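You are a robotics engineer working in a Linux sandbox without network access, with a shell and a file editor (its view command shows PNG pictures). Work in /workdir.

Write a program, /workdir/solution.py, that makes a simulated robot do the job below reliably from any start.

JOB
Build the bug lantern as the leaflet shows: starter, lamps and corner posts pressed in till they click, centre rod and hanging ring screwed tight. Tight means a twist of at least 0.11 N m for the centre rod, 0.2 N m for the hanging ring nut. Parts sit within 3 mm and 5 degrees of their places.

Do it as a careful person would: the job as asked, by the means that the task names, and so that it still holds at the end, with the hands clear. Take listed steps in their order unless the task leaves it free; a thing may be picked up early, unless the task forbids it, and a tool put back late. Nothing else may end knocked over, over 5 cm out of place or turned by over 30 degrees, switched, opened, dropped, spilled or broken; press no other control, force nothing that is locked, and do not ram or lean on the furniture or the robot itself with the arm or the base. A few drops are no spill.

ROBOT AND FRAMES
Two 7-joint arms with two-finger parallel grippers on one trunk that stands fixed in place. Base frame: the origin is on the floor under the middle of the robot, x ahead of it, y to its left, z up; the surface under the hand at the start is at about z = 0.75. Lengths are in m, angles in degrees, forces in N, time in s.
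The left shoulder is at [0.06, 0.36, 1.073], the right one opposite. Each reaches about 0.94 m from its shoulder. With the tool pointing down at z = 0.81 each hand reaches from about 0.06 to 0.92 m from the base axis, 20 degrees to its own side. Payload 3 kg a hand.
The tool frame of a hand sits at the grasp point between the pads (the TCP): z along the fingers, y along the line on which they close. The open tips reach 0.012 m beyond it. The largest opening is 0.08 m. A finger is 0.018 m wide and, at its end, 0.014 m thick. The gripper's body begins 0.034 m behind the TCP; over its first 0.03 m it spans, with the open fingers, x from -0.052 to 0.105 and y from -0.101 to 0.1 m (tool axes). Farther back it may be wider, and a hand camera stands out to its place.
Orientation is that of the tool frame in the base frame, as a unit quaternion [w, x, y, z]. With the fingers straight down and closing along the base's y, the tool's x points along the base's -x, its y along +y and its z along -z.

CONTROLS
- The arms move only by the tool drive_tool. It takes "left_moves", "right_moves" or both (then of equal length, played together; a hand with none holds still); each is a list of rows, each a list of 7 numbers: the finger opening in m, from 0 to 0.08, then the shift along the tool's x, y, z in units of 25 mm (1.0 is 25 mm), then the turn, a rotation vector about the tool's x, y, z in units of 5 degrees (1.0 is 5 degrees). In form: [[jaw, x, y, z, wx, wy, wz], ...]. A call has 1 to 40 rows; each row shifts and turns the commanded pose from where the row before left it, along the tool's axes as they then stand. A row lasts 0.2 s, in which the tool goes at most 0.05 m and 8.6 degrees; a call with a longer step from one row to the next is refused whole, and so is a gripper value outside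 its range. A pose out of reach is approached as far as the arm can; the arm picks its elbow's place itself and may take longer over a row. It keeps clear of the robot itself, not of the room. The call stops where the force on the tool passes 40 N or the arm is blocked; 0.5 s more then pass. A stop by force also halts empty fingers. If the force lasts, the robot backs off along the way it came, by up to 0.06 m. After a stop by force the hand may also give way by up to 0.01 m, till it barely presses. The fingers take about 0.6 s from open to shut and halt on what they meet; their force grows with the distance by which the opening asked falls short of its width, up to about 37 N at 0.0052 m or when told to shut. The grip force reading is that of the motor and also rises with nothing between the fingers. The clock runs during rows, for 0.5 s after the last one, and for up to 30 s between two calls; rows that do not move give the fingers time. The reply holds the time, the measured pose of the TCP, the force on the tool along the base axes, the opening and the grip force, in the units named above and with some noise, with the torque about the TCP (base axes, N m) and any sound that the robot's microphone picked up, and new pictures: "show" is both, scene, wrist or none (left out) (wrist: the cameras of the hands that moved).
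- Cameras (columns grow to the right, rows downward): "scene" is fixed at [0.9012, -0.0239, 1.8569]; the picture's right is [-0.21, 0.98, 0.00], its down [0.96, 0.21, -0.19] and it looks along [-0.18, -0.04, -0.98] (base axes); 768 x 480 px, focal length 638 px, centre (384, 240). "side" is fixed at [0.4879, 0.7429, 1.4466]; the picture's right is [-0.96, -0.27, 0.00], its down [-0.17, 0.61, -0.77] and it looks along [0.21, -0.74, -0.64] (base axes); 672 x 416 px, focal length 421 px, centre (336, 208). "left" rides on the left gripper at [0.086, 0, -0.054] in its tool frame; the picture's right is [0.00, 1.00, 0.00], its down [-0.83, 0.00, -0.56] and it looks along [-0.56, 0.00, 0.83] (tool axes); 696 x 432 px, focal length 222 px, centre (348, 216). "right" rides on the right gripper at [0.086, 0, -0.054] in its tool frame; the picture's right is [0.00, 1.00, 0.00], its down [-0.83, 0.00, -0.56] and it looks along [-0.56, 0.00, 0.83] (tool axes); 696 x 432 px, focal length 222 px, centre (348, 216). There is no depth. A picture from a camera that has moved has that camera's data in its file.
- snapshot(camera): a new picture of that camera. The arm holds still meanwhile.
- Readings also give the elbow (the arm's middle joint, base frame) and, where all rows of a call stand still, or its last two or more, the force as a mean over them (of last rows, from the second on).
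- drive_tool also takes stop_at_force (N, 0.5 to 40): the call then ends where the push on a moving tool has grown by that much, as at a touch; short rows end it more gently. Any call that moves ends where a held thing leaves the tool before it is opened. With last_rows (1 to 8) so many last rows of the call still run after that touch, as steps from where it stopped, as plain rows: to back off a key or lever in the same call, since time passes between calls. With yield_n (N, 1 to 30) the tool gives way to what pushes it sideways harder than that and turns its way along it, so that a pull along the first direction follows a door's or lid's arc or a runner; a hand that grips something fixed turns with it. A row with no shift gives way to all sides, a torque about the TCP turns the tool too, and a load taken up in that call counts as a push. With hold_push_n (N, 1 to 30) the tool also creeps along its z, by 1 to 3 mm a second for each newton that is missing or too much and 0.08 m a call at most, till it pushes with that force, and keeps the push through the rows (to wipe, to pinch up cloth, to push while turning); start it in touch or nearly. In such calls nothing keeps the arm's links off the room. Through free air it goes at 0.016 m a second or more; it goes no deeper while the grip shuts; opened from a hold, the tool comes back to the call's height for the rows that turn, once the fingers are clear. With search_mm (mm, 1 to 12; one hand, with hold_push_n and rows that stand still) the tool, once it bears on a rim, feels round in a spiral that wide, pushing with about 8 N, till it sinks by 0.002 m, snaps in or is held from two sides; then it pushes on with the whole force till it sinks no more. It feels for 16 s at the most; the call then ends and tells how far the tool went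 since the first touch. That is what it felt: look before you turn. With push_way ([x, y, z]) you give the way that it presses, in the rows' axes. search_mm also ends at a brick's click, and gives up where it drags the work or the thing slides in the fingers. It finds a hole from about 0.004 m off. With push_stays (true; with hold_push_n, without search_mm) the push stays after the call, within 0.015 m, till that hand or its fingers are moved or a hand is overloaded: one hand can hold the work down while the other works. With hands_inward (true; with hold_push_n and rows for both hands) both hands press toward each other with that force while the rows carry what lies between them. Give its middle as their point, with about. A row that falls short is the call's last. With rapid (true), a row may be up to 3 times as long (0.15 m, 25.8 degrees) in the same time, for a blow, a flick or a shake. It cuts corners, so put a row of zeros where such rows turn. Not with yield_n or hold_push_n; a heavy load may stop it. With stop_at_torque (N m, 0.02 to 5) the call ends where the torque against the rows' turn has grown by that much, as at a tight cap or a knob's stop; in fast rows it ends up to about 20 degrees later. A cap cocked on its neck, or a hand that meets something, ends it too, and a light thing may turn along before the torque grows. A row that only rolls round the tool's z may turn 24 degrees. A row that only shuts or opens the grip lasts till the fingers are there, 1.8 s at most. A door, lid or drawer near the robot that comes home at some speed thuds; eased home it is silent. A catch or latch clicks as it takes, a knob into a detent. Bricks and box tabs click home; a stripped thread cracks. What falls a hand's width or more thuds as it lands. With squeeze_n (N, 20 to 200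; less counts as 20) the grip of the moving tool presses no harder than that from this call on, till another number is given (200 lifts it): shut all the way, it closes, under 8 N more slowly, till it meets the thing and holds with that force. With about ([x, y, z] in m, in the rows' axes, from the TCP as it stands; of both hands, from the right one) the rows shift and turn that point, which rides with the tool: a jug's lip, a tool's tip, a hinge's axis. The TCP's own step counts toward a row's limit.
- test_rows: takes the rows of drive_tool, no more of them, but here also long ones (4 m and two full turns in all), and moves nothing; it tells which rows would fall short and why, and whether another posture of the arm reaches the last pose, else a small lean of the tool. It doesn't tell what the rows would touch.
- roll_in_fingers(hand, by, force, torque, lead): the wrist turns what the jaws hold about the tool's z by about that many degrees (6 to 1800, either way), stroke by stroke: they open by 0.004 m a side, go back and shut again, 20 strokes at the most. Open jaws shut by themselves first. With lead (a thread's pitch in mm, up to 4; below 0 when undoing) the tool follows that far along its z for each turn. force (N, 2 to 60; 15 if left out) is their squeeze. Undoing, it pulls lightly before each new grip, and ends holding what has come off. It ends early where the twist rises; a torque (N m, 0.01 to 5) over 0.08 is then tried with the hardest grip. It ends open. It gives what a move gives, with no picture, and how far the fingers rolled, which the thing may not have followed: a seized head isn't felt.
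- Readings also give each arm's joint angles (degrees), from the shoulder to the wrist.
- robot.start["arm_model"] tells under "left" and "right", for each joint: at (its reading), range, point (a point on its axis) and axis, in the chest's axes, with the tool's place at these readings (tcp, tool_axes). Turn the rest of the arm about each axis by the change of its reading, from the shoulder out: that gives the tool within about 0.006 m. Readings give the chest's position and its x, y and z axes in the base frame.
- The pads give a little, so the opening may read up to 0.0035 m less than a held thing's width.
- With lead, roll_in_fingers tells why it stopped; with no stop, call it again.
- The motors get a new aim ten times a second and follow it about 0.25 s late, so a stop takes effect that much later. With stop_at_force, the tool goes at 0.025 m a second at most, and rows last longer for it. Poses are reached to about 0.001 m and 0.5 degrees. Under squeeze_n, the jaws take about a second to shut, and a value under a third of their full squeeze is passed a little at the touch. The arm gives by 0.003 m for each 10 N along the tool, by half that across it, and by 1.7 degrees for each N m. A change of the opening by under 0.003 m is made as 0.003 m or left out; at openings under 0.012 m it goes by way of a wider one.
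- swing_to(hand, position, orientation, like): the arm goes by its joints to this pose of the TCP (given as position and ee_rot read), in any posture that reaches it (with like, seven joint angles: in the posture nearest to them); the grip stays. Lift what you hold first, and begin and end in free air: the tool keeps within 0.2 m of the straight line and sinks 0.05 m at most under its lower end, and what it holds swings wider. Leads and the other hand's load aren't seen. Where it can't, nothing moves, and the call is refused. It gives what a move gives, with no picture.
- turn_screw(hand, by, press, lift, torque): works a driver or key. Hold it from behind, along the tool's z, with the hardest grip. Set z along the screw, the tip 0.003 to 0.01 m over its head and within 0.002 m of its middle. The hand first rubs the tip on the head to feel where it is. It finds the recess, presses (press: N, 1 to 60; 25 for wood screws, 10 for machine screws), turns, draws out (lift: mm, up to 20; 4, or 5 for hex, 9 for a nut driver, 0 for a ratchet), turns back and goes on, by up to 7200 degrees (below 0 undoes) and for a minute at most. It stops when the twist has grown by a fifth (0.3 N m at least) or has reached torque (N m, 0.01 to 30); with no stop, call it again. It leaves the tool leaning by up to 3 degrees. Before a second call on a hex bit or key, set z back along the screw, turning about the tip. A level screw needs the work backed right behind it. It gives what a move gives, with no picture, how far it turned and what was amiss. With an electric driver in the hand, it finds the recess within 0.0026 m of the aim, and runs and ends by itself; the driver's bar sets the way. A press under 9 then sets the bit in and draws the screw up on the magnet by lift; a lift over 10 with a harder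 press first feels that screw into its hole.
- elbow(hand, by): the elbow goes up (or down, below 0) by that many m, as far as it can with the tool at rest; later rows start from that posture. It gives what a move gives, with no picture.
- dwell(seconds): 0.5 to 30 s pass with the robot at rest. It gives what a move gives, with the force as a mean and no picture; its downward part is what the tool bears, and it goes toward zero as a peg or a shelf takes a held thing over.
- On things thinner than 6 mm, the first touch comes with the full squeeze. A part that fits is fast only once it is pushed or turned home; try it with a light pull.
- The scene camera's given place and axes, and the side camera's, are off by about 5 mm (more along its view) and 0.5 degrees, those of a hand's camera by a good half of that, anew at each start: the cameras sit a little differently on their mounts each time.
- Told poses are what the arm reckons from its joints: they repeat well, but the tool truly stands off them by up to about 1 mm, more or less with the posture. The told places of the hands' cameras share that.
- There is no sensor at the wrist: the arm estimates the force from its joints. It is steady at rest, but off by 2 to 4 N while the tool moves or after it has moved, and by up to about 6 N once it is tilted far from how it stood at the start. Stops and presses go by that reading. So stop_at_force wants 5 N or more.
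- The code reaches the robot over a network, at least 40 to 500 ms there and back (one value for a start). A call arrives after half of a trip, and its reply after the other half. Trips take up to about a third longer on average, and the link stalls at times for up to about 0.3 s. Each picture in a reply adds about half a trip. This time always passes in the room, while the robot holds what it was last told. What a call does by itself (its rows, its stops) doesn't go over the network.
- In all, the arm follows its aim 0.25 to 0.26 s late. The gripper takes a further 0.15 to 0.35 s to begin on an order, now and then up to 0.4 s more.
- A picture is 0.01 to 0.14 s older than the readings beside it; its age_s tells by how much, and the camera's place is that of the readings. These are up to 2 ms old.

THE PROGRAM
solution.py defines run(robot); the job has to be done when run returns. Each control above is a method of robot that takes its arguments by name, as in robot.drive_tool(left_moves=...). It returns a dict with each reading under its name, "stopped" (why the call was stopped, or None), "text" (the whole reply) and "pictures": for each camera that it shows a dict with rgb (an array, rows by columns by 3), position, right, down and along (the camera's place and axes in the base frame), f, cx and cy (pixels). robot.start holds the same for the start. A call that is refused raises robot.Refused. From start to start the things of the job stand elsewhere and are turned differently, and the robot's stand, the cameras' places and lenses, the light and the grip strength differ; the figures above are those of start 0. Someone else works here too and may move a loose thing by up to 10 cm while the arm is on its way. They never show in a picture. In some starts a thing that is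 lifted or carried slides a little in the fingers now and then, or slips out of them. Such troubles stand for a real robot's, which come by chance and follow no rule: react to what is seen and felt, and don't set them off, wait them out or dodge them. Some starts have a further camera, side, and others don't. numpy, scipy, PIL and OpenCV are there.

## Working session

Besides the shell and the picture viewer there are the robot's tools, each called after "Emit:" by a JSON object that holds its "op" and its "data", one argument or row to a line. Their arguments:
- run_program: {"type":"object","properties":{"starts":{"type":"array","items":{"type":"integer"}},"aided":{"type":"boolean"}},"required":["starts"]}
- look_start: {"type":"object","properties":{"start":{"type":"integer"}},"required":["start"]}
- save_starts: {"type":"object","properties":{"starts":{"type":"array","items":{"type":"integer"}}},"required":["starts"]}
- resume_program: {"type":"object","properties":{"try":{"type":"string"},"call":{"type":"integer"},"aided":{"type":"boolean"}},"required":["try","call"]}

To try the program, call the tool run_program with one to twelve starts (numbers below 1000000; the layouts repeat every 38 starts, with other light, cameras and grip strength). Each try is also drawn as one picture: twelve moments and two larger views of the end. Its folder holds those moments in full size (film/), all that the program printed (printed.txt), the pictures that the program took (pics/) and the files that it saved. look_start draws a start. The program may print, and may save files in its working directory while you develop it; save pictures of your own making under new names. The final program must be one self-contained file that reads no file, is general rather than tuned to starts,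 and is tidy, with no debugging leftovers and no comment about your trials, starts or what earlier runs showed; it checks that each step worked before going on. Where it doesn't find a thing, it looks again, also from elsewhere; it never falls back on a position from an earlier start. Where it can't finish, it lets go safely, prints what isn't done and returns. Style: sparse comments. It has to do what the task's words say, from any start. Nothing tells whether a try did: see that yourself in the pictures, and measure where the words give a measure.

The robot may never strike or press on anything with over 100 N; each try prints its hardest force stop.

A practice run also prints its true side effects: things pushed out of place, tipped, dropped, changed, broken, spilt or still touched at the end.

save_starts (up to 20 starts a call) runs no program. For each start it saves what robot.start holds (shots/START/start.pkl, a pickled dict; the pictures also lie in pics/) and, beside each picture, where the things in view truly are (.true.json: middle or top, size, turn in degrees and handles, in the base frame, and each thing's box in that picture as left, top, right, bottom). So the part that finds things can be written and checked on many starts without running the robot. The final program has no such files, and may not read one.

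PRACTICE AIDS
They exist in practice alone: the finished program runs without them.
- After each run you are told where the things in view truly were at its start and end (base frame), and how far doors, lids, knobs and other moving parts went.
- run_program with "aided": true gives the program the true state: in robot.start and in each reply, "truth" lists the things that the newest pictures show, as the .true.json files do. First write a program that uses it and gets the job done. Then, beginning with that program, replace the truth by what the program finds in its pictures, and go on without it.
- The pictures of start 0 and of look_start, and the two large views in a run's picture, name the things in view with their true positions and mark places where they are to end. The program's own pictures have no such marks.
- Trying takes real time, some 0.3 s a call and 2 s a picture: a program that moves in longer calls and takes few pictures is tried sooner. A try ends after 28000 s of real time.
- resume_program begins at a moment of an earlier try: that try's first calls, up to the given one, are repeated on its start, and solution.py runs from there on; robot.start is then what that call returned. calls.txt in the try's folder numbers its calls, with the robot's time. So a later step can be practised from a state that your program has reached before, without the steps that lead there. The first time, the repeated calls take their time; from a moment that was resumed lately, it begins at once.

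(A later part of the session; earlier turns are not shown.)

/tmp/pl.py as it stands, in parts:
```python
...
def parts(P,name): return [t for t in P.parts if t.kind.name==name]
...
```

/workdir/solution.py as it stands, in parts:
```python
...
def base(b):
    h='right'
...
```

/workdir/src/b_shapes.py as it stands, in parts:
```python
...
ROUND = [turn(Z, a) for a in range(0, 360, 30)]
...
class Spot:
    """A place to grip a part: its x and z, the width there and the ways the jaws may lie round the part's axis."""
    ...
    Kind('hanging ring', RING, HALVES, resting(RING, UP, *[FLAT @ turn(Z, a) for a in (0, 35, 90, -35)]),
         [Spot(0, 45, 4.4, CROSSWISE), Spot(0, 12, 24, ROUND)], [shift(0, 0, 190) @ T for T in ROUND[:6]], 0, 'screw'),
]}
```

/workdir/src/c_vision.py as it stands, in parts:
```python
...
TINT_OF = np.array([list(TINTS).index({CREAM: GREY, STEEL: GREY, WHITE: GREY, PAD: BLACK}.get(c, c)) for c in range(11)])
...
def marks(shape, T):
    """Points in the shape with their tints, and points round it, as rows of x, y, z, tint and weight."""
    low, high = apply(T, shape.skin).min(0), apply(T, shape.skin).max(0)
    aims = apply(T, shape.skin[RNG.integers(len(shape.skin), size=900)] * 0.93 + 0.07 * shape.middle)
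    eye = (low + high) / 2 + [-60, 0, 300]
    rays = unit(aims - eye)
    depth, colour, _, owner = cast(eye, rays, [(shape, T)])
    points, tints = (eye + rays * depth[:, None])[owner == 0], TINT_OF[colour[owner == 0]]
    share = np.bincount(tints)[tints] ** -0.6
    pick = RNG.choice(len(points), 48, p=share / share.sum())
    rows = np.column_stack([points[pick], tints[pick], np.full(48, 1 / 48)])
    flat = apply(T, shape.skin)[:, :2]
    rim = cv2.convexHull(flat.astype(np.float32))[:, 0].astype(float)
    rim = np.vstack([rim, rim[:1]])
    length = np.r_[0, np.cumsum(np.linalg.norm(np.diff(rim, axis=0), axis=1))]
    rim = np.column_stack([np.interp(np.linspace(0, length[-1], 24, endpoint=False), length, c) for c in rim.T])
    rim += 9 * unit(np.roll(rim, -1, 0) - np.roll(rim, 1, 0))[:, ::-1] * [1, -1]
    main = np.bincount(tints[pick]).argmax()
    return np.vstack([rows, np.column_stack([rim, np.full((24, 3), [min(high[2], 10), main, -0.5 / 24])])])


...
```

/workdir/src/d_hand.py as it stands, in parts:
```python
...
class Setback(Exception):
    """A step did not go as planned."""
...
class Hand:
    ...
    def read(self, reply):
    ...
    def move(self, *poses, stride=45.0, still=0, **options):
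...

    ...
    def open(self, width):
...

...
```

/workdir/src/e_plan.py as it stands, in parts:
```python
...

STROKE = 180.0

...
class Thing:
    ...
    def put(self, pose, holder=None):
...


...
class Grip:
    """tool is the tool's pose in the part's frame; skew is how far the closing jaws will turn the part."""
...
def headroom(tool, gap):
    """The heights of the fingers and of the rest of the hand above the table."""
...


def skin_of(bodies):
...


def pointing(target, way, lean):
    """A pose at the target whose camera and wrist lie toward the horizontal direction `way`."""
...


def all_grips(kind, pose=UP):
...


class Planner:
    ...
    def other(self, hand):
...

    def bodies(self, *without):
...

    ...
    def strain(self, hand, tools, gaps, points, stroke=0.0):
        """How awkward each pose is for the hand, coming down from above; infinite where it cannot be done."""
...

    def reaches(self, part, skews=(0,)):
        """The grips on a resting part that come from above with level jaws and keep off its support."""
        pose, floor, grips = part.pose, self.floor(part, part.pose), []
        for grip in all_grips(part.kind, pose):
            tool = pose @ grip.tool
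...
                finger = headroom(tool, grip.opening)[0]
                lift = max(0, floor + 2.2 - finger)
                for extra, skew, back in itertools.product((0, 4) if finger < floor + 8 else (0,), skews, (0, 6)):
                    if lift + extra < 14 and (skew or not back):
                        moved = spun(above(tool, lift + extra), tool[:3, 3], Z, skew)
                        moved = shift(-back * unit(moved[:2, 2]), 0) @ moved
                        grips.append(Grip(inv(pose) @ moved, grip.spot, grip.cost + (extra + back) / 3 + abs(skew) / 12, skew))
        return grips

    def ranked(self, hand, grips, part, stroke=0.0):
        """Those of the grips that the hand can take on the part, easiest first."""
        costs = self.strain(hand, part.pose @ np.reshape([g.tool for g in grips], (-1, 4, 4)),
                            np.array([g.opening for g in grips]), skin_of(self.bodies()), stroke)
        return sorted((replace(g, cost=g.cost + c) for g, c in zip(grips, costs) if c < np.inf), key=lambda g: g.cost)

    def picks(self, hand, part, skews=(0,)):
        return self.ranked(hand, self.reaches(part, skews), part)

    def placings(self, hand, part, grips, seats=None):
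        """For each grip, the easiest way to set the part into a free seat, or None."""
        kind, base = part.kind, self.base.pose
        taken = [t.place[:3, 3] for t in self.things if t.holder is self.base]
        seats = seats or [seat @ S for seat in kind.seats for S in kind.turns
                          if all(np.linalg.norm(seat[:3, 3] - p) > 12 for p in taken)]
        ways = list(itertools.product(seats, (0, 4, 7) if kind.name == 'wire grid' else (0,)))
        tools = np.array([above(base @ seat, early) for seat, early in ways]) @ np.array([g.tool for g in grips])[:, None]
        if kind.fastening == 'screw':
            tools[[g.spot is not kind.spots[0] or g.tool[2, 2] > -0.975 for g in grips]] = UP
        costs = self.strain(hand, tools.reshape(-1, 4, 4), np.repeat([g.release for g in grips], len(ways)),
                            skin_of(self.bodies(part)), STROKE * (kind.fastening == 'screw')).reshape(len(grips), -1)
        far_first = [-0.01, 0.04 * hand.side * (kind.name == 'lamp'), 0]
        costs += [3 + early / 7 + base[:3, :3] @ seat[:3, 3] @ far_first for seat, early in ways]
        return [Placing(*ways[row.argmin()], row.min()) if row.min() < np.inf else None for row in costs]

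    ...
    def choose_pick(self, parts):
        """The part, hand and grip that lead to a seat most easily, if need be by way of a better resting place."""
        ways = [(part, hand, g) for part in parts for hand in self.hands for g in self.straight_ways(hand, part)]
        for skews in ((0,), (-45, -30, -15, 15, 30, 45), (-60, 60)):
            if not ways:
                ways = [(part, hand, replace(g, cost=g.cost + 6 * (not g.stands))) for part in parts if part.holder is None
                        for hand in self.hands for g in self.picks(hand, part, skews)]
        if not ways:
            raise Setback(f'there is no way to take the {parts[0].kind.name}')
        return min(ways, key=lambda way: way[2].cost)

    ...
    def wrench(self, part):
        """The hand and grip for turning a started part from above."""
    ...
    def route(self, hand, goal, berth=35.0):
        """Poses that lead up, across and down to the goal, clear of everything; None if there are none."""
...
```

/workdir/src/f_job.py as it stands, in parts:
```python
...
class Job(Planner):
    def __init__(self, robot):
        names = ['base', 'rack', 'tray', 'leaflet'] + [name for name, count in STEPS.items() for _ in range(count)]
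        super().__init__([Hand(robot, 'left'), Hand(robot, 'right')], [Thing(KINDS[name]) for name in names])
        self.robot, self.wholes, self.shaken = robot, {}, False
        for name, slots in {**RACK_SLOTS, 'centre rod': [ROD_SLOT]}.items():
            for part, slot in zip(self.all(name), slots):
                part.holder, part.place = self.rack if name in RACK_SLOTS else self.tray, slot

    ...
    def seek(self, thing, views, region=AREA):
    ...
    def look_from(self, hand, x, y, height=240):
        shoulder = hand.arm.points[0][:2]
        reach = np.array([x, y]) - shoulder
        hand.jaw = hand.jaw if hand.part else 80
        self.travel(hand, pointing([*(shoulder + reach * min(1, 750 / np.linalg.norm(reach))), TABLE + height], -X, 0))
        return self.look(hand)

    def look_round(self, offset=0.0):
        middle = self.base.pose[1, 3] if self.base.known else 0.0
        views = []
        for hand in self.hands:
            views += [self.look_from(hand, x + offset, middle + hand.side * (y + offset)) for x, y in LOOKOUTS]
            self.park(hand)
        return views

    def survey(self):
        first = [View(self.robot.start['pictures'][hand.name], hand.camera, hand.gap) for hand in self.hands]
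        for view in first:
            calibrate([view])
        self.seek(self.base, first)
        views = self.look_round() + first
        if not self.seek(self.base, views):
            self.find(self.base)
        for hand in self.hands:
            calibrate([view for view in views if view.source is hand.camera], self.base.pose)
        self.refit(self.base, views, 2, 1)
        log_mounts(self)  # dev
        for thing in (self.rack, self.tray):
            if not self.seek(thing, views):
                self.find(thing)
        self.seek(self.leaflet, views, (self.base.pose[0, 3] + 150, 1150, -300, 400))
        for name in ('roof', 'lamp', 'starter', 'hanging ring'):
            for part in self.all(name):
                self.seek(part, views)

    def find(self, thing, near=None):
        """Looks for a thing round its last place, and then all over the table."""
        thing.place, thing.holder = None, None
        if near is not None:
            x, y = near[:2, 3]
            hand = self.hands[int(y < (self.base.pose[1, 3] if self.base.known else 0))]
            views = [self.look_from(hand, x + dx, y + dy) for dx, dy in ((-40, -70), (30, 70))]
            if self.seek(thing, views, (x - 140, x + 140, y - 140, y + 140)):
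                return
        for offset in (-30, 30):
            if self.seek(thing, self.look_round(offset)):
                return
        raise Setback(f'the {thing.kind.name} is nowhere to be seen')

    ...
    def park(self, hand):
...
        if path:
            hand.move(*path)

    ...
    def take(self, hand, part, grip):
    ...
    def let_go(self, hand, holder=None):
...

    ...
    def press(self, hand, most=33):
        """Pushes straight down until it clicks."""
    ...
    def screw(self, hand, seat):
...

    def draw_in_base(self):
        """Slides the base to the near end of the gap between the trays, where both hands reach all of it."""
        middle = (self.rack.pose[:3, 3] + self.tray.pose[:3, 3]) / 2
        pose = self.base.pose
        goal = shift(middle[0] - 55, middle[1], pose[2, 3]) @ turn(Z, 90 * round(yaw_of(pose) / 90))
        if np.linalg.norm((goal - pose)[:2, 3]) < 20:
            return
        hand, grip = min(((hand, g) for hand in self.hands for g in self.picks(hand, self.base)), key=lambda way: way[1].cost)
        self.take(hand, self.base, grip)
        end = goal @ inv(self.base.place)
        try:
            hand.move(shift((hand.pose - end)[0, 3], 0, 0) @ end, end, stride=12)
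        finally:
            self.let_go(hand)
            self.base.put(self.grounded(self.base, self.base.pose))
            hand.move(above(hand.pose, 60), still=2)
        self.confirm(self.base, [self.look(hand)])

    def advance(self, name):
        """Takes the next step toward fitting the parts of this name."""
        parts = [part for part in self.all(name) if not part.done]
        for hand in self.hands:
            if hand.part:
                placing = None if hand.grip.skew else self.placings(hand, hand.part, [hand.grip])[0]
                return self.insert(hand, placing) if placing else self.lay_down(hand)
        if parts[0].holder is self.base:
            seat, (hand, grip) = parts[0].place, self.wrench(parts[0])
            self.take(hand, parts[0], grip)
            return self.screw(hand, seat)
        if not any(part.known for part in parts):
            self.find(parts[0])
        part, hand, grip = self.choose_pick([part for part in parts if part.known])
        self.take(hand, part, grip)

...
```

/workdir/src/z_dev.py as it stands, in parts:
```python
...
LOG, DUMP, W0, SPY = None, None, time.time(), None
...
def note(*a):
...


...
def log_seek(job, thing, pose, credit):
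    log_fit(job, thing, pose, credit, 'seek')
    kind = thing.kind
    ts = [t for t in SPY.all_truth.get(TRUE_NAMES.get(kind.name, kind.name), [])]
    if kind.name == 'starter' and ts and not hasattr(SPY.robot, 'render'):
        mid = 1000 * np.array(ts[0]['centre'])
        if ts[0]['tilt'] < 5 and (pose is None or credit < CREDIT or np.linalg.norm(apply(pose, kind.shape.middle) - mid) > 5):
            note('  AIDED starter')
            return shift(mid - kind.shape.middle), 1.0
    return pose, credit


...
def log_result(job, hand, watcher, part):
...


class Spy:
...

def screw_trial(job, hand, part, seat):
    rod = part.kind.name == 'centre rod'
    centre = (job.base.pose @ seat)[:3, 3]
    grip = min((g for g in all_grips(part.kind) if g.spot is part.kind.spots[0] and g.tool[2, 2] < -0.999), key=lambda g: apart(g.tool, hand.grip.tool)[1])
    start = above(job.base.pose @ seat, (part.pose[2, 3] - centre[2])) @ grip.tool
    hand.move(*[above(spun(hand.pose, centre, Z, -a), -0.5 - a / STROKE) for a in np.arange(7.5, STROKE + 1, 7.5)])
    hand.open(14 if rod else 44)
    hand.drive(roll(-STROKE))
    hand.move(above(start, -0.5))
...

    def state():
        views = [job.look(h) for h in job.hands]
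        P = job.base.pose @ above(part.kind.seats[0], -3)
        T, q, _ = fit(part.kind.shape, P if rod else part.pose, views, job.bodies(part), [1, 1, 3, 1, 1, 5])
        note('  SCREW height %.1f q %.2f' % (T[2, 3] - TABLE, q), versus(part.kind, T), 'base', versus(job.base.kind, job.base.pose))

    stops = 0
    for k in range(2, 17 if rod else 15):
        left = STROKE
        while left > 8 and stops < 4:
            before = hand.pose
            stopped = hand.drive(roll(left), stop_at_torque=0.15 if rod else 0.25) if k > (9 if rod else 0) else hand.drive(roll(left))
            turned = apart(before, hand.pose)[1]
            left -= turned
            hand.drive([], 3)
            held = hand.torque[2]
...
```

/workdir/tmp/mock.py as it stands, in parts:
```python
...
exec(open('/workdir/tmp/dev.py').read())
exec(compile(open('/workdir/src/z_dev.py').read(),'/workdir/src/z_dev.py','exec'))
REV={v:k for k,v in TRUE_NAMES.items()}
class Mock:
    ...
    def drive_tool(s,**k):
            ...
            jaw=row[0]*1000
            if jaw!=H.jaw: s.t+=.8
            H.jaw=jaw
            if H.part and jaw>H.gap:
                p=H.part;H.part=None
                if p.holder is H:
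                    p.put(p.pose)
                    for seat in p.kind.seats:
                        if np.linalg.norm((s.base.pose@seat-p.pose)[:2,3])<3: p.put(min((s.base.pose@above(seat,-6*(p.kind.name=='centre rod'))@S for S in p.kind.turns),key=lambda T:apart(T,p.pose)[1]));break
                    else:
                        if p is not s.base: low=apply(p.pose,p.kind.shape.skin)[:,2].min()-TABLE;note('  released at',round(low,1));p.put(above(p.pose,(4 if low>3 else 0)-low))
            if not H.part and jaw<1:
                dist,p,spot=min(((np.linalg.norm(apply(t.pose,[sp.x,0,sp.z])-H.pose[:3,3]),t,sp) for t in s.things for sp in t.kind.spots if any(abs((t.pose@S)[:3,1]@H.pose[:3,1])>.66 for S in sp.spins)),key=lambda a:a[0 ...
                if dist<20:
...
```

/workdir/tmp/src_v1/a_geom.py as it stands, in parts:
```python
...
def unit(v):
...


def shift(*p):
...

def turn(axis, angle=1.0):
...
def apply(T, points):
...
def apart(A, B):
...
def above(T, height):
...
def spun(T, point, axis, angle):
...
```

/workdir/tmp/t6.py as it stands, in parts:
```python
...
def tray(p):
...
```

```bash
cd /workdir; python3 - <<'EOF'
p='src/e_plan.py';s=open(p).read()
s=s.replace("STROKE = 180.0","FIRST_TURN, STROKE = 60.0, 180.0")
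a=s.index("        tools = np.array([above(base @ seat, early)");b=s.index("        far_first =")
s=s[:a]+'''        gaps, points = np.repeat([g.release for g in grips], len(ways)), skin_of(self.bodies(part))
        ends = [[above(base @ seat, early) @ turn(Z, -angle) for seat, early in ways] @ np.array([g.tool for g in grips])[:, None]
                for angle in (0, FIRST_TURN)[:1 + (kind.fastening == 'screw')]]
        costs = np.max([self.strain(hand, tools.reshape(-1, 4, 4), gaps, points) for tools in ends], 0).reshape(len(grips), -1)
'''+s[b:]
a=s.index("    def reaches(");b=s.index("    def ranked(")
s=s[:a]+'''    def reaches(self, part):
        """The grips on a resting part that come from above with level jaws and keep off its support."""
        pose, floor, grips = part.pose, self.floor(part, part.pose), []
        for grip in all_grips(part.kind, pose):
            tool = pose @ grip.tool
            if tool[2, 2] < -0.45 and abs(tool[2, 1]) < 0.14:
                finger = headroom(tool, grip.opening)[0]
                lift = max(0, floor + 2.2 - finger)
                grips += [Grip(inv(pose) @ above(tool, lift + extra), grip.spot, grip.cost + extra / 3)
                          for extra in (0, 4)[:1 + (finger < floor + 8)] if lift + extra < 14]
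        return grips

    def askew(self, part):
        """Grips that are turned against the part, for one that lies too far off for a square grip."""
        pose, grips = part.pose, []
        for grip in RNG.choice(self.reaches(part), 2000):
            skew, lean, back, along = RNG.uniform([-60, -7, 0, -6], [60, 7, 8, 6])
            tool = pose @ shift(0, 0, along) @ grip.tool @ turn(Y, lean)
            tool = spun(tool, tool[:3, 3], Z, skew)
            tool = shift(-back * unit(tool[:2, 2]), 0) @ tool
            grips.append(Grip(inv(pose) @ tool, grip.spot, grip.cost + back / 4 + (skew / 22) ** 2, skew))
        return grips

'''+s[b:]
s=s.replace('''    def picks(self, hand, part, skews=(0,)):
        return self.ranked(hand, self.reaches(part, skews), part)

''','''    def picks(self, hand, part):
        return self.ranked(hand, self.reaches(part), part)

''')
a=s.index("        for skews in ((0,)");b=s.index("        if not ways:\n            raise Setback(f'there is no way to take")
s=s[:a]+'''        for grips in (self.reaches, self.askew):
            ways = ways or [(part, hand, replace(g, cost=g.cost + 3 * (not g.stands))) for part in parts if part.holder is None
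                            for hand in self.hands for g in self.ranked(hand, grips(part), part)]
'''+s[b:]
open(p,'w').write(s)
p='src/b_shapes.py';s=open(p).read()
s=s.replace("Spot(0, 12, 24, ROUND)]","Spot(0, 11, 24, ROUND)]")
open(p,'w').write(s)
p='src/f_job.py';s=open(p).read()
a=s.index("        if kind.fastening == 'screw':\n            return self.screw");b=s.index("    def draw_in_base(")
s=s[:a]+'''        seat = placing.seat
        if kind.fastening == 'press' and not self.press(hand):
            note('NO CLICK')  # dev
        if kind.fastening == 'screw':
            centre, seat = apply(self.base.pose, seat[:3, 3]), seat @ turn(Z, -FIRST_TURN)
            hand.move(*[spun(above(hand.pose, -1), centre, Z, -a) for a in np.linspace(0, FIRST_TURN, 13)])
        self.let_go(hand, self.base)
        part.place, part.done = seat, kind.fastening != 'screw'
        hand.move(above(hand.pose, 45), still=2)
        log_result(self, hand, watcher, part)  # dev

    def tighten(self, part):
        seat, (hand, grip) = part.place, self.wrench(part)
        self.take(hand, part, grip)
        try:
            screw_trial(self, hand, part, grip)  # dev
        finally:
            self.let_go(hand, self.base)
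            part.place = seat
            hand.move(above(hand.pose, 45), still=2)
        part.place, part.done = above(seat, -6 if part.kind.name == 'centre rod' else -4), True
        log_result(self, hand, self.other(hand), part)  # dev

'''+s[b:]
s=s.replace('''            seat, (hand, grip) = parts[0].place, self.wrench(parts[0])
            self.take(hand, parts[0], grip)
            return self.screw(hand, seat)
''','''            return self.tighten(parts[0])
''')
open(p,'w').write(s)
p='src/z_dev.py';s=open(p).read()
a=s.index("def screw_trial(");b=s.index("    def state():")
s=s[:a]+'''def screw_trial(job, hand, part, grip):
    rod = part.kind.name == 'centre rod'
    start = hand.pose

'''+s[b:]
s=s.replace("for k in range(2, 17 if rod else 15):","for k in range(1, 17 if rod else 15):")
open(p,'w').write(s)
p='tmp/mock.py';s=open(p).read()
s=s.replace("<3: p.put(min(","<3: p.put(above(p.pose,(s.base.pose@seat-p.pose)[2,3]-6*(p.kind.name=='centre rod' and getattr(p,'n',0))) if p.kind.fastening=='screw' else min(").replace("key=lambda T:apart(T,p.pose)[1]));break","key=lambda T:apart(T,p.pose)[1]));p.n=1;break")
open(p,'w').write(s)
EOF
export OMP_NUM_THREADS=1; (timeout 560 python3 tmp/mock.py 0 4 28 22 13 > tmp/o1.txt 2>&1 &  timeout 560 python3 tmp/mock.py 29 5 3  26 1 > tmp/o2.txt 2>&1; wait); cut -c1-200 tmp/o1.txt tmp/o2.txt | uniq -f3 | head -60
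```

```text
0 lays 2 skews []    47   604   47 FINISHED
4 lays 4 skews ['55.6113', '48.5142', '48.4865']    75   671  122 FINISHED
        10   146   57 SETBACK: there is no way to take the lamp
        14   164   61 SETBACK: the jaws missed the lamp
        18   166   65 SETBACK: there is no way to take the lamp
28 lays 3 skews ['-35.4544']    64   629  186 FINISHED
22 lays 1 skews ['-28.0103']    48   576  233 FINISHED
13 lays 3 skews ['-34.721', '50.4323', '-51.7279', '52.4407', '-52.5853', '51.9628', '-29.2104']    88   744  320 FINISHED
        26   198  259 SETBACK: the jaws missed the lamp
        87   708  318 WARN hand hits right roof -0.5
29 lays 1 skews ['58.6354', '56.5208', '59.0274', '54.8007', '53.0423']    77   649   78 FINISHED
         2    25    3 WARN short left 3 [5.] [ 17.  60.   1.  30.  -1.  90. -72.]
        16   195   18 SETBACK: there is no way to take the lamp
        23   215   24 SETBACK: the jaws missed the lamp
        29   229   31 SETBACK: there is no way to take the lamp
        38   245   40 SETBACK: the jaws missed the lamp
        45   260   46 SETBACK: there is no way to take the lamp
        52   274   54 SETBACK: the jaws missed the lamp
        52   274   54 GAVE UP too many setbacks
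        62   368   64 WARN short left 37 [2.] [  1.  60. -18.  30.  16.  91. -98.]
        76   614   77 WARN hand hits right hanging ring -0.6
5 lays 2 skews ['-28.6094', '-15.9782']    58   631  136 FINISHED
         5   112   84 SETBACK: the right hand has no free way
        12   144   90 GAVE UP too many setbacks
        57   606  135 WARN hand hits right hanging ring -0.6
3 lays 3 skews ['-11.9665', '-20.546']    62   632  197 FINISHED
        62   605  196 WARN hand hits right hanging ring -0.6
26 lays 2 skews ['34.8895', '36.5569']    55   620  251 FINISHED
1 lays 3 skews ['-40.5196']    59   643  310 FINISHED
        58   608  309 WARN hand hits right roof -0.5
        58   612  309 WARN hand hits right hanging ring -0.6
```

```bash
cd /workdir; grep -B8 -A3 -m1 "no free way" tmp/mock/5.txt | cut -c1-220; grep "PICK lamp" tmp/mock/5.txt | cut -c1-220 | head -5
```

```text
    4   102   83   refit starter 1.00 [ 620. -255.  754.] z[  0   0 100] yaw 0.0 ERR [0. 0. 0.] tilt 0.0/0.0 yaw 0.0/0.0
    4   102   83     #59 test 
    4   104   83     #60 r drive 1  [ 620. -255.  840.] q [ 18  30  -7 111  -1  54 -17] F [0, 0, 0.0] T [0, 0, 0] gap 32.8/0  
    4   105   83     #61 r drive 1  [ 620. -255.  830.] q [ 18  31  -7 111  -1  53 -17] F [0, 0, 0.0] T [0, 0, 0] gap 32.8/0  
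    4   108   83     #62 r drive 2 {'stop_at_force': 8} [ 620. -255.  785.] q [ 18  36  -7 110  -1  48 -17] F [0, 0, 0.0] T [0, 0, 0] gap 32.8/0  
    4   109   83     #63 r drive 1  [ 620. -255.  785.] q [ 18  36  -7 110  -1  48 -17] F [0, 0, 0.0] T [0, 0, 0] gap 20.8/0  
    4   109   83 PLACE starter right [  0. -48.  30.] early 0 cost 7.4 lean 15 room 3.1 [ 51.  53.  -7.  78. -12.  46. -95.]
    5   112   83     #64 l drive 12  [ 540.  430. 1040.] q [-11  -9   3 133   0  55  -9] F [0, 0, 0.0] T [0, 0, 0] gap 11.0/0  
    5   112   84 SETBACK: the right hand has no free way
    5   113   84     #65 l drive 2  [ 540.  430. 1040.] q [-11  -9   3 133   0  55  -9] F [0, 0, 0.0] T [0, 0, 0] gap 11.0/0  
    5   114   84     #66 r drive 2  [ 620. -255.  785.] q [ 18  36  -7 110  -1  48 -17] F [0, 0, 0.0] T [0, 0, 0] gap 20.8/0  
    5   114   84 PLACE starter right [  0. -48.  30.] early 0 cost 7.4 lean 15 room 3.1 [ 51.  53.  -7.  78. -12.  46. -95.]
   12   149   91 PICK lamp right spot(0,91,w27) at [ 0.  0. 91.] along [-50.  -0. -87.] x [ 87.  -0. -50.] skew 0 cost 9.0 lean 30 [  1.  66.  13.  56.  19.  44. -70.]
   16   179   94 PICK lamp right spot(0,91,w27) at [-9.7 -0.3 89.5] along [ 80.  30. -52.] x [-59.  38. -71.] skew -28.6094 cost 11.2 lean 38 [  7.  77.   8.  49.  37.  33. 105.]
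   22   213  100 PICK lamp right spot(0,91,w27) at [ 0.  0. 91.] along [   0.    0. -100.] x [-100.    0.    0.] skew 0 cost 10.8 lean 0 [ 15.  30.   0. 112.   0.  38. -85.]
```

```bash
cd /workdir; python3 - <<'EOF'
p='src/f_job.py';s=open(p).read()
s=s.replace("        path = self.route(hand, pointing([540, hand.side * 430, TABLE + 290], -X, 0), 0.0)","        path = self.route(hand, pointing([540, self.middle + hand.side * 420, TABLE + 290], -X, 0), 0.0)")
s=s.replace("        middle = self.base.pose[1, 3] if self.base.known else 0.0\n        views = []","        views = []")
s=s.replace("x + offset, middle + hand.side","x + offset, self.middle + hand.side")
s=s.replace("hand = self.hands[int(y < (self.base.pose[1, 3] if self.base.known else 0))]","hand = self.hands[int(y < self.middle)]")
s=s.replace("        self.robot, self.wholes, self.shaken = robot, {}, False\n","        self.robot, self.wholes, self.shaken, self.middle = robot, {}, False, 0.0\n")
s=s.replace("        self.seek(self.base, first)\n","        if self.seek(self.base, first):\n            self.middle = self.base.pose[1, 3]\n")
s=s.replace("        self.seek(self.leaflet, views","        self.middle = (self.rack.pose[1, 3] + self.tray.pose[1, 3]) / 2\n        self.seek(self.leaflet, views")
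s=s.replace("min(1, 750 / np.linalg.norm(reach))","min(1, 725 / np.linalg.norm(reach))")
open(p,'w').write(s)
EOF
cat > tmp/build.sh <<'EOF'
#!/bin/bash
cd /workdir
if [ "$1" = final ]; then cat src/[a-f]_*.py | grep -v '# dev$' > solution.py; else cat src/[a-f]_*.py src/z_dev.py $1 > solution.py; fi
python3 -m py_compile solution.py && wc -l solution.py
EOF
chmod +x tmp/build.sh; export OMP_NUM_THREADS=1; (timeout 560 python3 tmp/mock.py 5 > tmp/o1.txt 2>&1 &  timeout 560 python3 tmp/mock.py render 39 > tmp/o2.txt 2>&1; wait); cut -c1-200 tmp/o1.txt tmp/o2.txt | uniq -f3 | head -40; grep -E "seek|DONE" tmp/mock/39.txt | cut -c1-200 | head -50
```

```text
5 lays 2 skews ['-17.0891', '-20.6707']    57   627   57 FINISHED
        56   602   56 WARN hand hits right hanging ring -0.6
39 lays 0 skews ['-50.0833', '18.6346', '48.8601'] AssertionError
       138   383  140 SETBACK: the starter is nowhere to be seen
    5     0    6   seek base 1.21 [717.3  95.6 747.6] z[  0   0 100] yaw -92.0 ERR [ 1.3  1.5 -2.4] tilt 0.3/0.0 yaw -92.0/-92.0
   15    25   17   seek base 1.17 [716.2  94.2 749.5] z[  1   0 100] yaw -91.9 ERR [ 0.4  0.1 -0.5] tilt 0.3/0.0 yaw -91.9/-92.0
   29    25   30   seek rack 1.29 [709.6 380.2 750.2] z[  0   0 100] yaw 0.1 ERR [-0.4  0.2  0.2] tilt 0.0/0.0 yaw 0.1/0.0
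   37    25   37   seek tray 0.98 [ 699.7 -178.2  750.1] z[  0   0 100] yaw -0.0 ERR [-0.4 -0.2  0.1] tilt 0.0/0.0 yaw -0.0/0.0
   48    25   48   seek leaflet 1.45 [928.8 169.9 748.3] z[ -1   0 100] yaw -8.7 ERR [-0.6  0.6 -0.6] tilt 0.8/0.0 yaw -8.7/-8.7
   54    25   54   seek roof 1.47 [ 656.8 -123.9  753.8] z[  0   1 100] yaw -90.1 ERR [-0.3  0.2 -0.2] tilt 0.4/0.0 yaw -90.1/90.0
   62    25   63   seek lamp 1.42 [ 895.9 -259.4  759.8] z[-12  99  -3] yaw -95.1 ERR [-0.5 -0.3  0.2] tilt 91.8/92.0 yaw -95.1/-83.0
   71    25   72   seek lamp 1.41 [ 806.8 -382.7  759.9] z[-100   -8   -3] yaw -2.5 ERR [-0.5 -0.   0.4] tilt 91.6/92.0 yaw -2.5/5.0
   75    25   76   seek starter 0.43 [586.7 511.6 765.1] z[55 83 -9] yaw -115.5 ERR [-14.  828.7  -7.4] tilt 94.9/0.0 yaw -115.5/0.0
   81    25   82   seek hanging ring 1.48 [ 608.7 -250.6  766.5] z[ 93 -37   0] yaw 102.2 ERR [-0.3 -0.1  0.3] tilt 90.2/90.0 yaw 102.2/-21.5
   88    75   89 DONE centre rod q 0.82 [ 0.5  0.2 -1.   0.1  0.   0.2] ERR [-0.1 -0.   0.3] tilt 0.0/0.2 yaw 0.0/0.1
  100   283  101 DONE centre rod q 0.83 [ 0.4  0.  -0.8 -0.2 -0.2 -0.3] ERR [ 0.  -0.2  0.4] tilt 0.1/0.1 yaw -0.1/0.1
  110   316  111   seek starter 0.71 [594.7 529.4 764.5] z[100   2  -5] yaw 177.1 ERR [  1.7 832.7  -7.4] tilt 93.0/0.0 yaw 177.1/0.0
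  119   332  120   seek starter 0.37 [693.5 536.7 757.6] z[-100    1   -1] yaw -8.9 ERR [ 66.5 839.8 -13.6] tilt 90.8/0.0 yaw -8.9/0.0
  129   358  130   seek starter 0.35 [ 584.3 -216.5  749.7] z[  4   6 100] yaw 51.0 ERR [-25.1  87.5  -4.3] tilt 3.9/0.0 yaw 51.0/0.0
  138   383  140   seek starter 0.43 [595.4 358.2 751.4] z[  0   8 100] yaw 51.4 ERR [-14.6 662.6  -2.7] tilt 4.8/0.0 yaw 51.4/0.0
  148   410  149   seek starter 0.29 [577.4 -24.  758.8] z[100   4   4] yaw -0.9 ERR [-15.7 279.6 -11.4] tilt 87.5/0.0 yaw -0.9/0.0
  156   435  158   seek starter 0.39 [593.8 510.2 763.8] z[21 98 -6] yaw -109.8 ERR [-12.6 829.8  -8.2] tilt 93.6/0.0 yaw -109.8/0.0
  166   463  168   seek starter 0.29 [ 584.  -246.6  758.3] z[  0 100  -1] yaw -24.8 ERR [-26.   73.4 -12.9] tilt 90.7/0.0 yaw -24.8/0.0
  176   488  178   seek starter 0.32 [577.7 -29.6 764.9] z[100   0   0] yaw -137.4 ERR [-15.3 273.4  -6.2] tilt 90.1/0.0 yaw -137.4/0.0
  186   515  187   seek starter 0.30 [611.5 -23.2 759.7] z[-100   -3   -3] yaw -7.8 ERR [-15.5 279.2 -11.8] tilt 91.6/0.0 yaw -7.8/0.0
  194   540  195   seek starter 0.36 [594.6 360.1 751.7] z[  2   2 100] yaw 9.3 ERR [-15.1 663.5  -2.3] tilt 1.8/0.0 yaw 9.3/0.0
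  202   568  204   seek starter 0.32 [ 584.  -214.   750.7] z[  5   2 100] yaw -46.4 ERR [-25.1  89.4  -3.4] tilt 3.1/0.0 yaw -46.4/0.0
  212   592  214   seek starter 0.32 [608.4 -29.4 764.7] z[-100   -1    0] yaw -48.2 ERR [-18.6 273.3  -6.4] tilt 90.1/0.0 yaw -48.2/0.0
  222   620  224   seek starter 0.31 [ 584.2 -216.7  750.2] z[  4   7 100] yaw 51.3 ERR [-25.1  87.4  -3.8] tilt 4.6/0.0 yaw 51.3/0.0
  230   645  232   seek starter 0.40 [604.  -29.6 764.6] z[-100    1    2] yaw -173.0 ERR [-22.9 273.7  -6.1] tilt 88.8/0.0 yaw -173.0/0.0
  240   672  242   seek starter 0.31 [ 584.1 -216.2  750.9] z[  5   6 100] yaw 114.1 ERR [-25.1  87.8  -3.2] tilt 4.3/0.0 yaw 114.1/0.0
  250   697  252   seek starter 0.16 [898.5  99.6 752.6] z[  2   2 100] yaw -134.5 ERR [288.8 402.9  -1.5] tilt 1.4/0.0 yaw -134.5/0.0
  259   725  261   seek starter 0.47 [598.1 512.4 763.9] z[ 53  84 -11] yaw -120.6 ERR [ -2.9 829.7  -8.9] tilt 96.3/0.0 yaw -120.6/0.0
  266   737  268   seek starter 0.28 [726.9 536.4 759.1] z[-100    0    0] yaw -78.6 ERR [ 99.9 839.4 -11.9] tilt 90.0/0.0 yaw -78.6/0.0
  275   763  277   seek starter 0.30 [ 584.  -251.2  758.7] z[  0 100   1] yaw 14.9 ERR [-26.   68.8 -12.1] tilt 89.5/0.0 yaw 14.9/0.0
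  283   788  285   seek starter 0.25 [ 588.3 -218.   752. ] z[  0  -1 100] yaw 106.9 ERR [-21.8  84.9  -2. ] tilt 0.6/0.0 yaw 106.9/0.0
  292   816  294   seek starter 0.49 [594.1 515.3 764.3] z[80 60 -8] yaw -141.1 ERR [ -2.3 828.6  -7.9] tilt 94.3/0.0 yaw -141.1/0.0
```

```bash
cd /workdir; python3 - <<'EOF'
p='src/z_dev.py';s=open(p).read()
s=s.replace(" and not hasattr(SPY.robot, 'render'):",":")
open(p,'w').write(s)
p='src/c_vision.py';s=open(p).read()
s=s.replace("eye = (low + high) / 2 + [-60, 0, 300]","eye = (low + high) / 2 + [-170, 0, 300]")
s=s.replace("share = np.bincount(tints)[tints] ** -0.6\n","share = np.bincount(tints)[tints] ** -0.8 * np.where(tints == TINT_OF[GREY], 0.25, 1)\n")
open(p,'w').write(s)
EOF
export OMP_NUM_THREADS=1; (timeout 570 python3 tmp/mock.py render 2 > tmp/o1.txt 2>&1 &  timeout 570 python3 tmp/mock.py render 39 > tmp/o2.txt 2>&1; wait); cut -c1-200 tmp/o1.txt tmp/o2.txt | uniq -f3 | head -40; grep -E "seek|DONE|SETB|AIDED" tmp/mock/39.txt | cut -c1-200 | head -40; tail -3 tmp/mock/2.txt
```

```text
2 lays 7 skews ['-12.475']   546  1369  545 FINISHED
       169   557  167 GAVE UP too many setbacks
       271   897  268 SETBACK: the base had moved
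       516  1340  515 GAVE UP too many setbacks
       518  1345  517 SETBACK: there is no way to take the hanging ring
       546  1367  545 GAVE UP too many setbacks
39 lays 6 skews ['40.9508', '-7.26279'] AssertionError
       148   461  146 GAVE UP too many setbacks
       231   775  229 SETBACK: the base had moved
       309  1025  306 GAVE UP too many setbacks
       312  1032  309 SETBACK: the left hand has no free way
    5     0    6   seek base 1.20 [717.3  95.5 747.6] z[  0   0 100] yaw -92.0 ERR [ 1.3  1.4 -2.4] tilt 0.3/0.0 yaw -92.0/-92.0
   16    25   17   seek base 1.18 [716.3  94.1 749.3] z[  0   0 100] yaw -91.9 ERR [ 0.4  0.1 -0.7] tilt 0.3/0.0 yaw -91.9/-92.0
   30    25   30   seek rack 1.26 [709.5 380.4 750.3] z[  0   0 100] yaw 0.1 ERR [-0.5  0.4  0.3] tilt 0.1/0.0 yaw 0.1/0.0
   37    25   38   seek tray 0.94 [ 699.3 -178.3  750.3] z[  0   0 100] yaw 0.1 ERR [-0.8 -0.3  0.3] tilt 0.1/0.0 yaw 0.1/0.0
   49    25   50   seek leaflet 1.47 [928.2 170.  748.7] z[ -1   0 100] yaw -8.6 ERR [-0.3  0.5 -0.7] tilt 0.5/0.0 yaw -8.6/-8.7
   56    25   56   seek roof 1.45 [ 656.7 -124.1  753.9] z[  0   0 100] yaw -0.1 ERR [-0.3 -0.  -0.1] tilt 0.2/0.0 yaw -0.1/90.0
   67    25   67   seek lamp 1.44 [ 896.4 -259.5  759.5] z[-12  99  -4] yaw -83.2 ERR [ 0.1 -0.4 -0.4] tilt 92.1/92.0 yaw -83.2/-83.0
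   76    25   76   seek lamp 1.42 [ 806.8 -382.9  759.6] z[-100   -8   -2] yaw 6.8 ERR [-0.6 -0.1  0.4] tilt 91.4/92.0 yaw 6.8/5.0
   82    25   82   seek starter 1.34 [ 609.7 -302.9  754.1] z[ -1  -1 100] yaw -94.9 ERR [-0.4 -0.1  0.1] tilt 0.7/0.0 yaw -94.9/0.0
   89    25   89   seek hanging ring 1.47 [ 608.6 -250.6  766.5] z[ 93 -37   0] yaw 176.2 ERR [-0.4 -0.1  0.3] tilt 90.2/90.0 yaw 176.2/-21.5
   98    75   97 DONE centre rod q 0.82 [ 0.7  0.1 -1.   0.   0.   0. ] ERR [-0.2 -0.   0.3] tilt 0.0/0.1 yaw 0.0/0.1
  110   283  109 DONE centre rod q 0.82 [ 0.5 -0.  -0.5 -0.1 -0.2 -0.4] ERR [-0.1  0.   0.3] tilt 0.0/0.0 yaw -0.1/0.1
  117   312  116 DONE starter q 0.87 [ 0.  -0.1 -0.5 -0.  -0.5  0.9] ERR [ 0.1 -0.   0.2] tilt 0.1/0.0 yaw -60.0/30.0
  124   344  122 DONE lamp q 0.84 [ 0.1 -0.  -0.1 -0.   0.2 -0.3] ERR [-0. -0.  0.] tilt 0.0/0.0 yaw 89.9/90.0
  157   492  155 DONE wire grid q 0.84 [ 0.4 -0.1  0.3 -0.2 -0.5  0.1] ERR [0.3 0.2 0.1] tilt 0.0/0.0 yaw 90.1/90.0
  164   517  163 DONE wire grid q 0.80 [-0.3  0.1 -0.1  0.1  0.   0.1] ERR [0.2 0.1 0.1] tilt 0.0/0.0 yaw -90.0/-90.0
  172   541  170 DONE corner post q 0.83 [ 0.1 -0.1  0.  -0.1 -0.1  0.2] ERR [0.2 0.1 0.2] tilt 0.0/0.0 yaw 0.0/-0.0
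  178   566  176 DONE corner post q 0.84 [ 0.4  0.   0.1 -0.2 -0.1  0.5] ERR [-0.1 -0.3 -0.1] tilt 0.1/0.0 yaw -0.1/-0.0
  186   602  184 DONE corner post q 0.84 [ 0.2  0.5 -0.1  0.3 -0.2  0.3] ERR [ 0.2 -0.1 -0. ] tilt 0.0/0.0 yaw -89.9/-90.0
  193   631  191 DONE corner post q 0.81 [ 0.   0.3  1.  -0.3 -0.   0.2] ERR [ 0.2 -0.1  0.1] tilt 0.1/0.0 yaw -89.9/-90.0
  203   658  201 DONE guard panel q 0.88 [-1.2 -0.3 -0.4 -0.3  0.5 -0.1] ERR [0.2 0.3 0.2] tilt 0.0/0.0 yaw 90.1/90.0
  210   686  208 DONE guard panel q 0.70 [-0.4  0.3  0.3  0.3  0.3 -0. ] ERR [0.1 0.2 0.2] tilt 0.0/0.0 yaw -89.9/-90.0
  216   714  214 DONE guard panel q 0.86 [ 0.2 -0.8 -0.4 -0.3 -0.  -0.1] ERR [-0.3  0.3  0.2] tilt 0.0/0.0 yaw 0.2/-0.0
  222   740  220 DONE guard panel q 0.81 [-0.1 -0.3 -0.2 -0.1  0.1 -0. ] ERR [-0.2  0.1  0.2] tilt 0.1/0.0 yaw 0.1/-0.0
  231   775  229   seek base 1.26 [649.1 101.2 749.7] z[  0   0 100] yaw -89.9 ERR [-0.3  0.3  0. ] tilt 0.1/0.0 yaw -89.9/-90.0
  231   775  229 SETBACK: the base had moved
  239   800  236   seek base 1.26 [649.  101.2 749.7] z[  0   0 100] yaw -89.8 ERR [-0.3  0.3 -0. ] tilt 0.1/0.0 yaw -89.8/-90.0
  239   800  237 SETBACK: the base had moved
  246   825  244   seek base 1.26 [649.  101.1 749.7] z[  0   0 100] yaw -89.9 ERR [-0.3  0.2  0. ] tilt 0.1/0.0 yaw -89.9/-90.0
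  246   825  244 SETBACK: the base had moved
  254   850  252   seek base 1.24 [649.  101.1 749.7] z[  0   0 100] yaw -89.8 ERR [-0.3  0.3 -0. ] tilt 0.1/0.0 yaw -89.8/-90.0
  254   850  252 SETBACK: the base had moved
  262   875  259   seek base 1.27 [649.  101.1 749.7] z[  0   0 100] yaw -89.9 ERR [-0.3  0.3  0. ] tilt 0.1/0.0 yaw -89.9/-90.0
  262   875  260 SETBACK: the base had moved
  270   900  267   seek base 1.26 [649.1 101.2 749.6] z[  0   0 100] yaw -89.9 ERR [-0.2  0.4 -0.1] tilt 0.1/0.0 yaw -89.9/-90.0
  270   900  267 SETBACK: the base had moved
  278   925  275   seek base 1.25 [649.1 101.2 749.7] z[  0   0 100] yaw -89.9 ERR [-0.2  0.4 -0. ] tilt 0.1/0.0 yaw -89.9/-90.0
  278   925  276 SETBACK: the base had moved
  286   950  283   seek base 1.25 [649.  101.2 749.6] z[  0   0 100] yaw -89.8 ERR [-0.3  0.4 -0.1] tilt 0.1/0.0 yaw -89.8/-90.0
  286   950  283 SETBACK: the base had moved
  546  1368  545     #838 l drive 3  [ 540.   464.6 1040. ] q [ 46 -14 -56 132 -14  57  -2] F [0, 0, 0.0] T [0, 0, 0] gap 80.0/0  
  546  1369  545     #839 r drive 4  [ 540.  -375.4 1040. ] q [  3  -9  -5 134  -1  55  -1] F [0, 0, 0.0] T [0, 0, 0] gap 33.6/0  
  546  1369  545 FINISHED
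```

```bash
cd /workdir; grep -A75 "DONE lamp" tmp/mock/39.txt | grep -v "view\|#" | cut -c1-220 | head -40;  grep -E "PICK hang|LAY hang|PLACE hang|PICK roof|PLACE roof" tmp/mock/2.txt | cut -c1-200| head; tail -12 tmp/mock/39.txt | cut -c1-200
```

```text
  124   344  122 DONE lamp q 0.84 [ 0.1 -0.  -0.1 -0.   0.2 -0.3] ERR [-0. -0.  0.] tilt 0.0/0.0 yaw 89.9/90.0
  127   344  126 PICK lamp right spot(0,12,w32) at [-6.9  0.2 17.1] along [ 77. -43. -47.] x [-63. -50. -59.] skew 40.9508 cost 10.7 lean 41 [ 23.  77. -22.  51. -25.  36. -98.]
  128   351  127   refit lamp 1.55 [ 896.5 -259.1  759.7] z[-12  99  -4] yaw -83.1 ERR [ 0.1  0.  -0.1] tilt 92.0/92.0 yaw -83.1/-83.0
  129   359  127   sight 0.94 [-0.   0.2  0.  -0.   0.2  0. ] ERR [ 0.  -0.  -0.2] tilt 92.2/92.0 yaw -42.5/-42.3
  129   359  127   sight 0.94 [ 0.   0.2 -0.  -0.   0.2  0. ] ERR [ 0.  -0.  -0.2] tilt 92.2/92.0 yaw -42.2/-42.3
  129   359  127   sight 0.94 [ 0.   0.2  0.  -0.   0.2  0. ] ERR [ 0.  -0.  -0.2] tilt 92.2/92.0 yaw -43.0/-42.3
  131   359  130 LAY lamp [ 926.2 -358.   759.9] z[-73  68  -3] yaw -43.0
  131   363  130   released at 0.4
  132   368  131 PICK lamp right spot(0,42,w27) at [-11.9   0.   41.6] along [ 71.   0. -71.] x [-71.   0. -71.] skew 0 cost 4.5 lean 47 [ 22.  74. -29.  61. -30.  25. -92.]
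  133   371  131   refit lamp 1.55 [ 926.3 -358.   759.8] z[-73  68  -3] yaw -43.0 ERR [ 0.1 -0.   0.1] tilt 92.0/91.8 yaw -43.0/-42.8
  133   379  132   sight 0.93 [-0.1  0.   0.   0.1  0.  -0. ] ERR [ 0.  -0.1 -0. ] tilt 92.0/91.8 yaw -41.2/-42.8
  133   379  132   sight 0.93 [-0.1  0.   0.   0.2  0.1  0. ] ERR [ 0.  -0.1 -0. ] tilt 92.1/91.8 yaw -39.3/-42.8
  135   379  133 LAY lamp [ 926.2 -358.   759.8] z[-73  68  -3] yaw -43.1
  135   382  133   released at 0.1
  135   387  134 PICK lamp right spot(0,42,w27) at [-11.9  -0.   41.6] along [ 71.  -0. -71.] x [-71.  -0. -71.] skew 0 cost 4.5 lean 47 [ 22.  74. -29.  61. -30.  25. -92.]
  136   389  134   refit lamp 1.54 [ 926.2 -358.   759.7] z[-73  68  -4] yaw -43.0 ERR [ 0.1 -0.  -0.1] tilt 92.0/91.8 yaw -43.0/-44.9
  136   397  135   sight 0.94 [ 0.   0.   0.1  0.1 -0.  -0. ] ERR [ 0.1 -0.1 -0.1] tilt 92.0/91.8 yaw -42.3/-44.9
  136   397  135   sight 0.94 [ 0.   0.   0.1  0.1 -0.1 -0. ] ERR [ 0.1 -0.1 -0.1] tilt 92.0/91.8 yaw -41.3/-44.9
  139   397  137 LAY lamp [ 926.1 -358.1  759.8] z[-73  68  -3] yaw -43.1
  139   401  137   released at 0.1
  139   405  138 PICK lamp right spot(0,42,w27) at [-11.9  -0.   41.6] along [ 71.  -0. -71.] x [-71.  -0. -71.] skew 0 cost 4.5 lean 47 [ 22.  74. -29.  61. -30.  25. -92.]
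  139   408  138   refit lamp 1.56 [ 926.1 -358.   759.8] z[-73  68  -4] yaw -43.2 ERR [ 0.1  0.  -0. ] tilt 92.0/91.8 yaw -43.2/-45.8
  140   416  139   sight 0.94 [-0.   0.   0.2  0.1 -0.1  0. ] ERR [ 0.1 -0.1 -0.1] tilt 91.9/91.8 yaw -41.4/-45.8
  140   416  139   sight 0.94 [-0.   0.   0.2  0.1 -0.1  0. ] ERR [ 0.1 -0.1 -0.1] tilt 91.9/91.8 yaw -39.3/-45.8
  142   416  140 LAY lamp [ 926.1 -358.1  759.8] z[-73  68  -3] yaw -43.2
  243   834  240 PICK roof right spot(0,36,w27.6) at [ 0.  0. 36.] along [  -0.   -0. -100.] x [100.  -0.   0.] skew 0 cost 5.1 lean 0 [ 17.  40.  -0. 104.  -0.  36. -73.]
  244   850  242 PLACE roof right [  0.   0. 150.] early 0 cost 3.5 lean 0 room 12.0 [ 34.  37.   0.  84.   0.  58. -56.]
  271   899  268 PLACE roof right [  0.   0. 150.] early 0 cost 3.6 lean 0 room 12.0 [34. 37.  0. 84.  0. 58. 34.]
  297   946  293 PLACE roof right [  0.   0. 150.] early 0 cost 3.6 lean 0 room 12.0 [34. 37.  0. 84.  0. 58. 34.]
  324   992  321 PLACE roof right [  0.   0. 150.] early 0 cost 3.6 lean 0 room 12.0 [34. 37.  0. 84.  0. 58. 34.]
  351  1039  348 PLACE roof right [  0.   0. 150.] early 0 cost 3.6 lean 0 room 12.0 [34. 37.  0. 84.  0. 58. 34.]
  377  1085  374 PLACE roof right [  0.   0. 150.] early 0 cost 3.6 lean 0 room 12.0 [34. 37.  0. 84.  0. 58. 34.]
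  402  1132  400 PLACE roof right [  0.   0. 150.] early 0 cost 3.6 lean 0 room 12.0 [34. 37.  0. 84.  0. 58. 34.]
  409  1153  406 PLACE roof right [  0.   0. 150.] early 0 cost 3.6 lean 0 room 12.0 [34. 37.  0. 84. -0. 58. 34.]
  438  1203  436 PLACE roof right [  0.   0. 150.] early 0 cost 3.6 lean 0 room 12.0 [34. 37.  0. 84.  0. 58. 34.]
    hand.drive([], 2)
    ~~~~~~~~~~^^^^^^^
  File "/workdir/src/d_hand.py", line 103, in drive
    self.read(self.robot.drive_tool(**self.scaled(rows[first:first + 40]), **options))
              ~~~~~~~~~~~~~~~~~~~~~^^^^^^^^^^^^^^^^^^^^^^^^^^^^^^^^^^^^^^^^^^^^^^^^^^
  File "/workdir/src/z_dev.py", line 102, in call
    r = getattr(s.robot, name)(**k)
  File "/workdir/tmp/mock.py", line 55, in drive_tool
    assert all(type(v) is float for v in row) and 0<=row[0]<=.08
           ^^^^^^^^^^^^^^^^^^^^^^^^^^^^^^^^^^^^^^^^^^^^^^^^^^^^^
AssertionError
```

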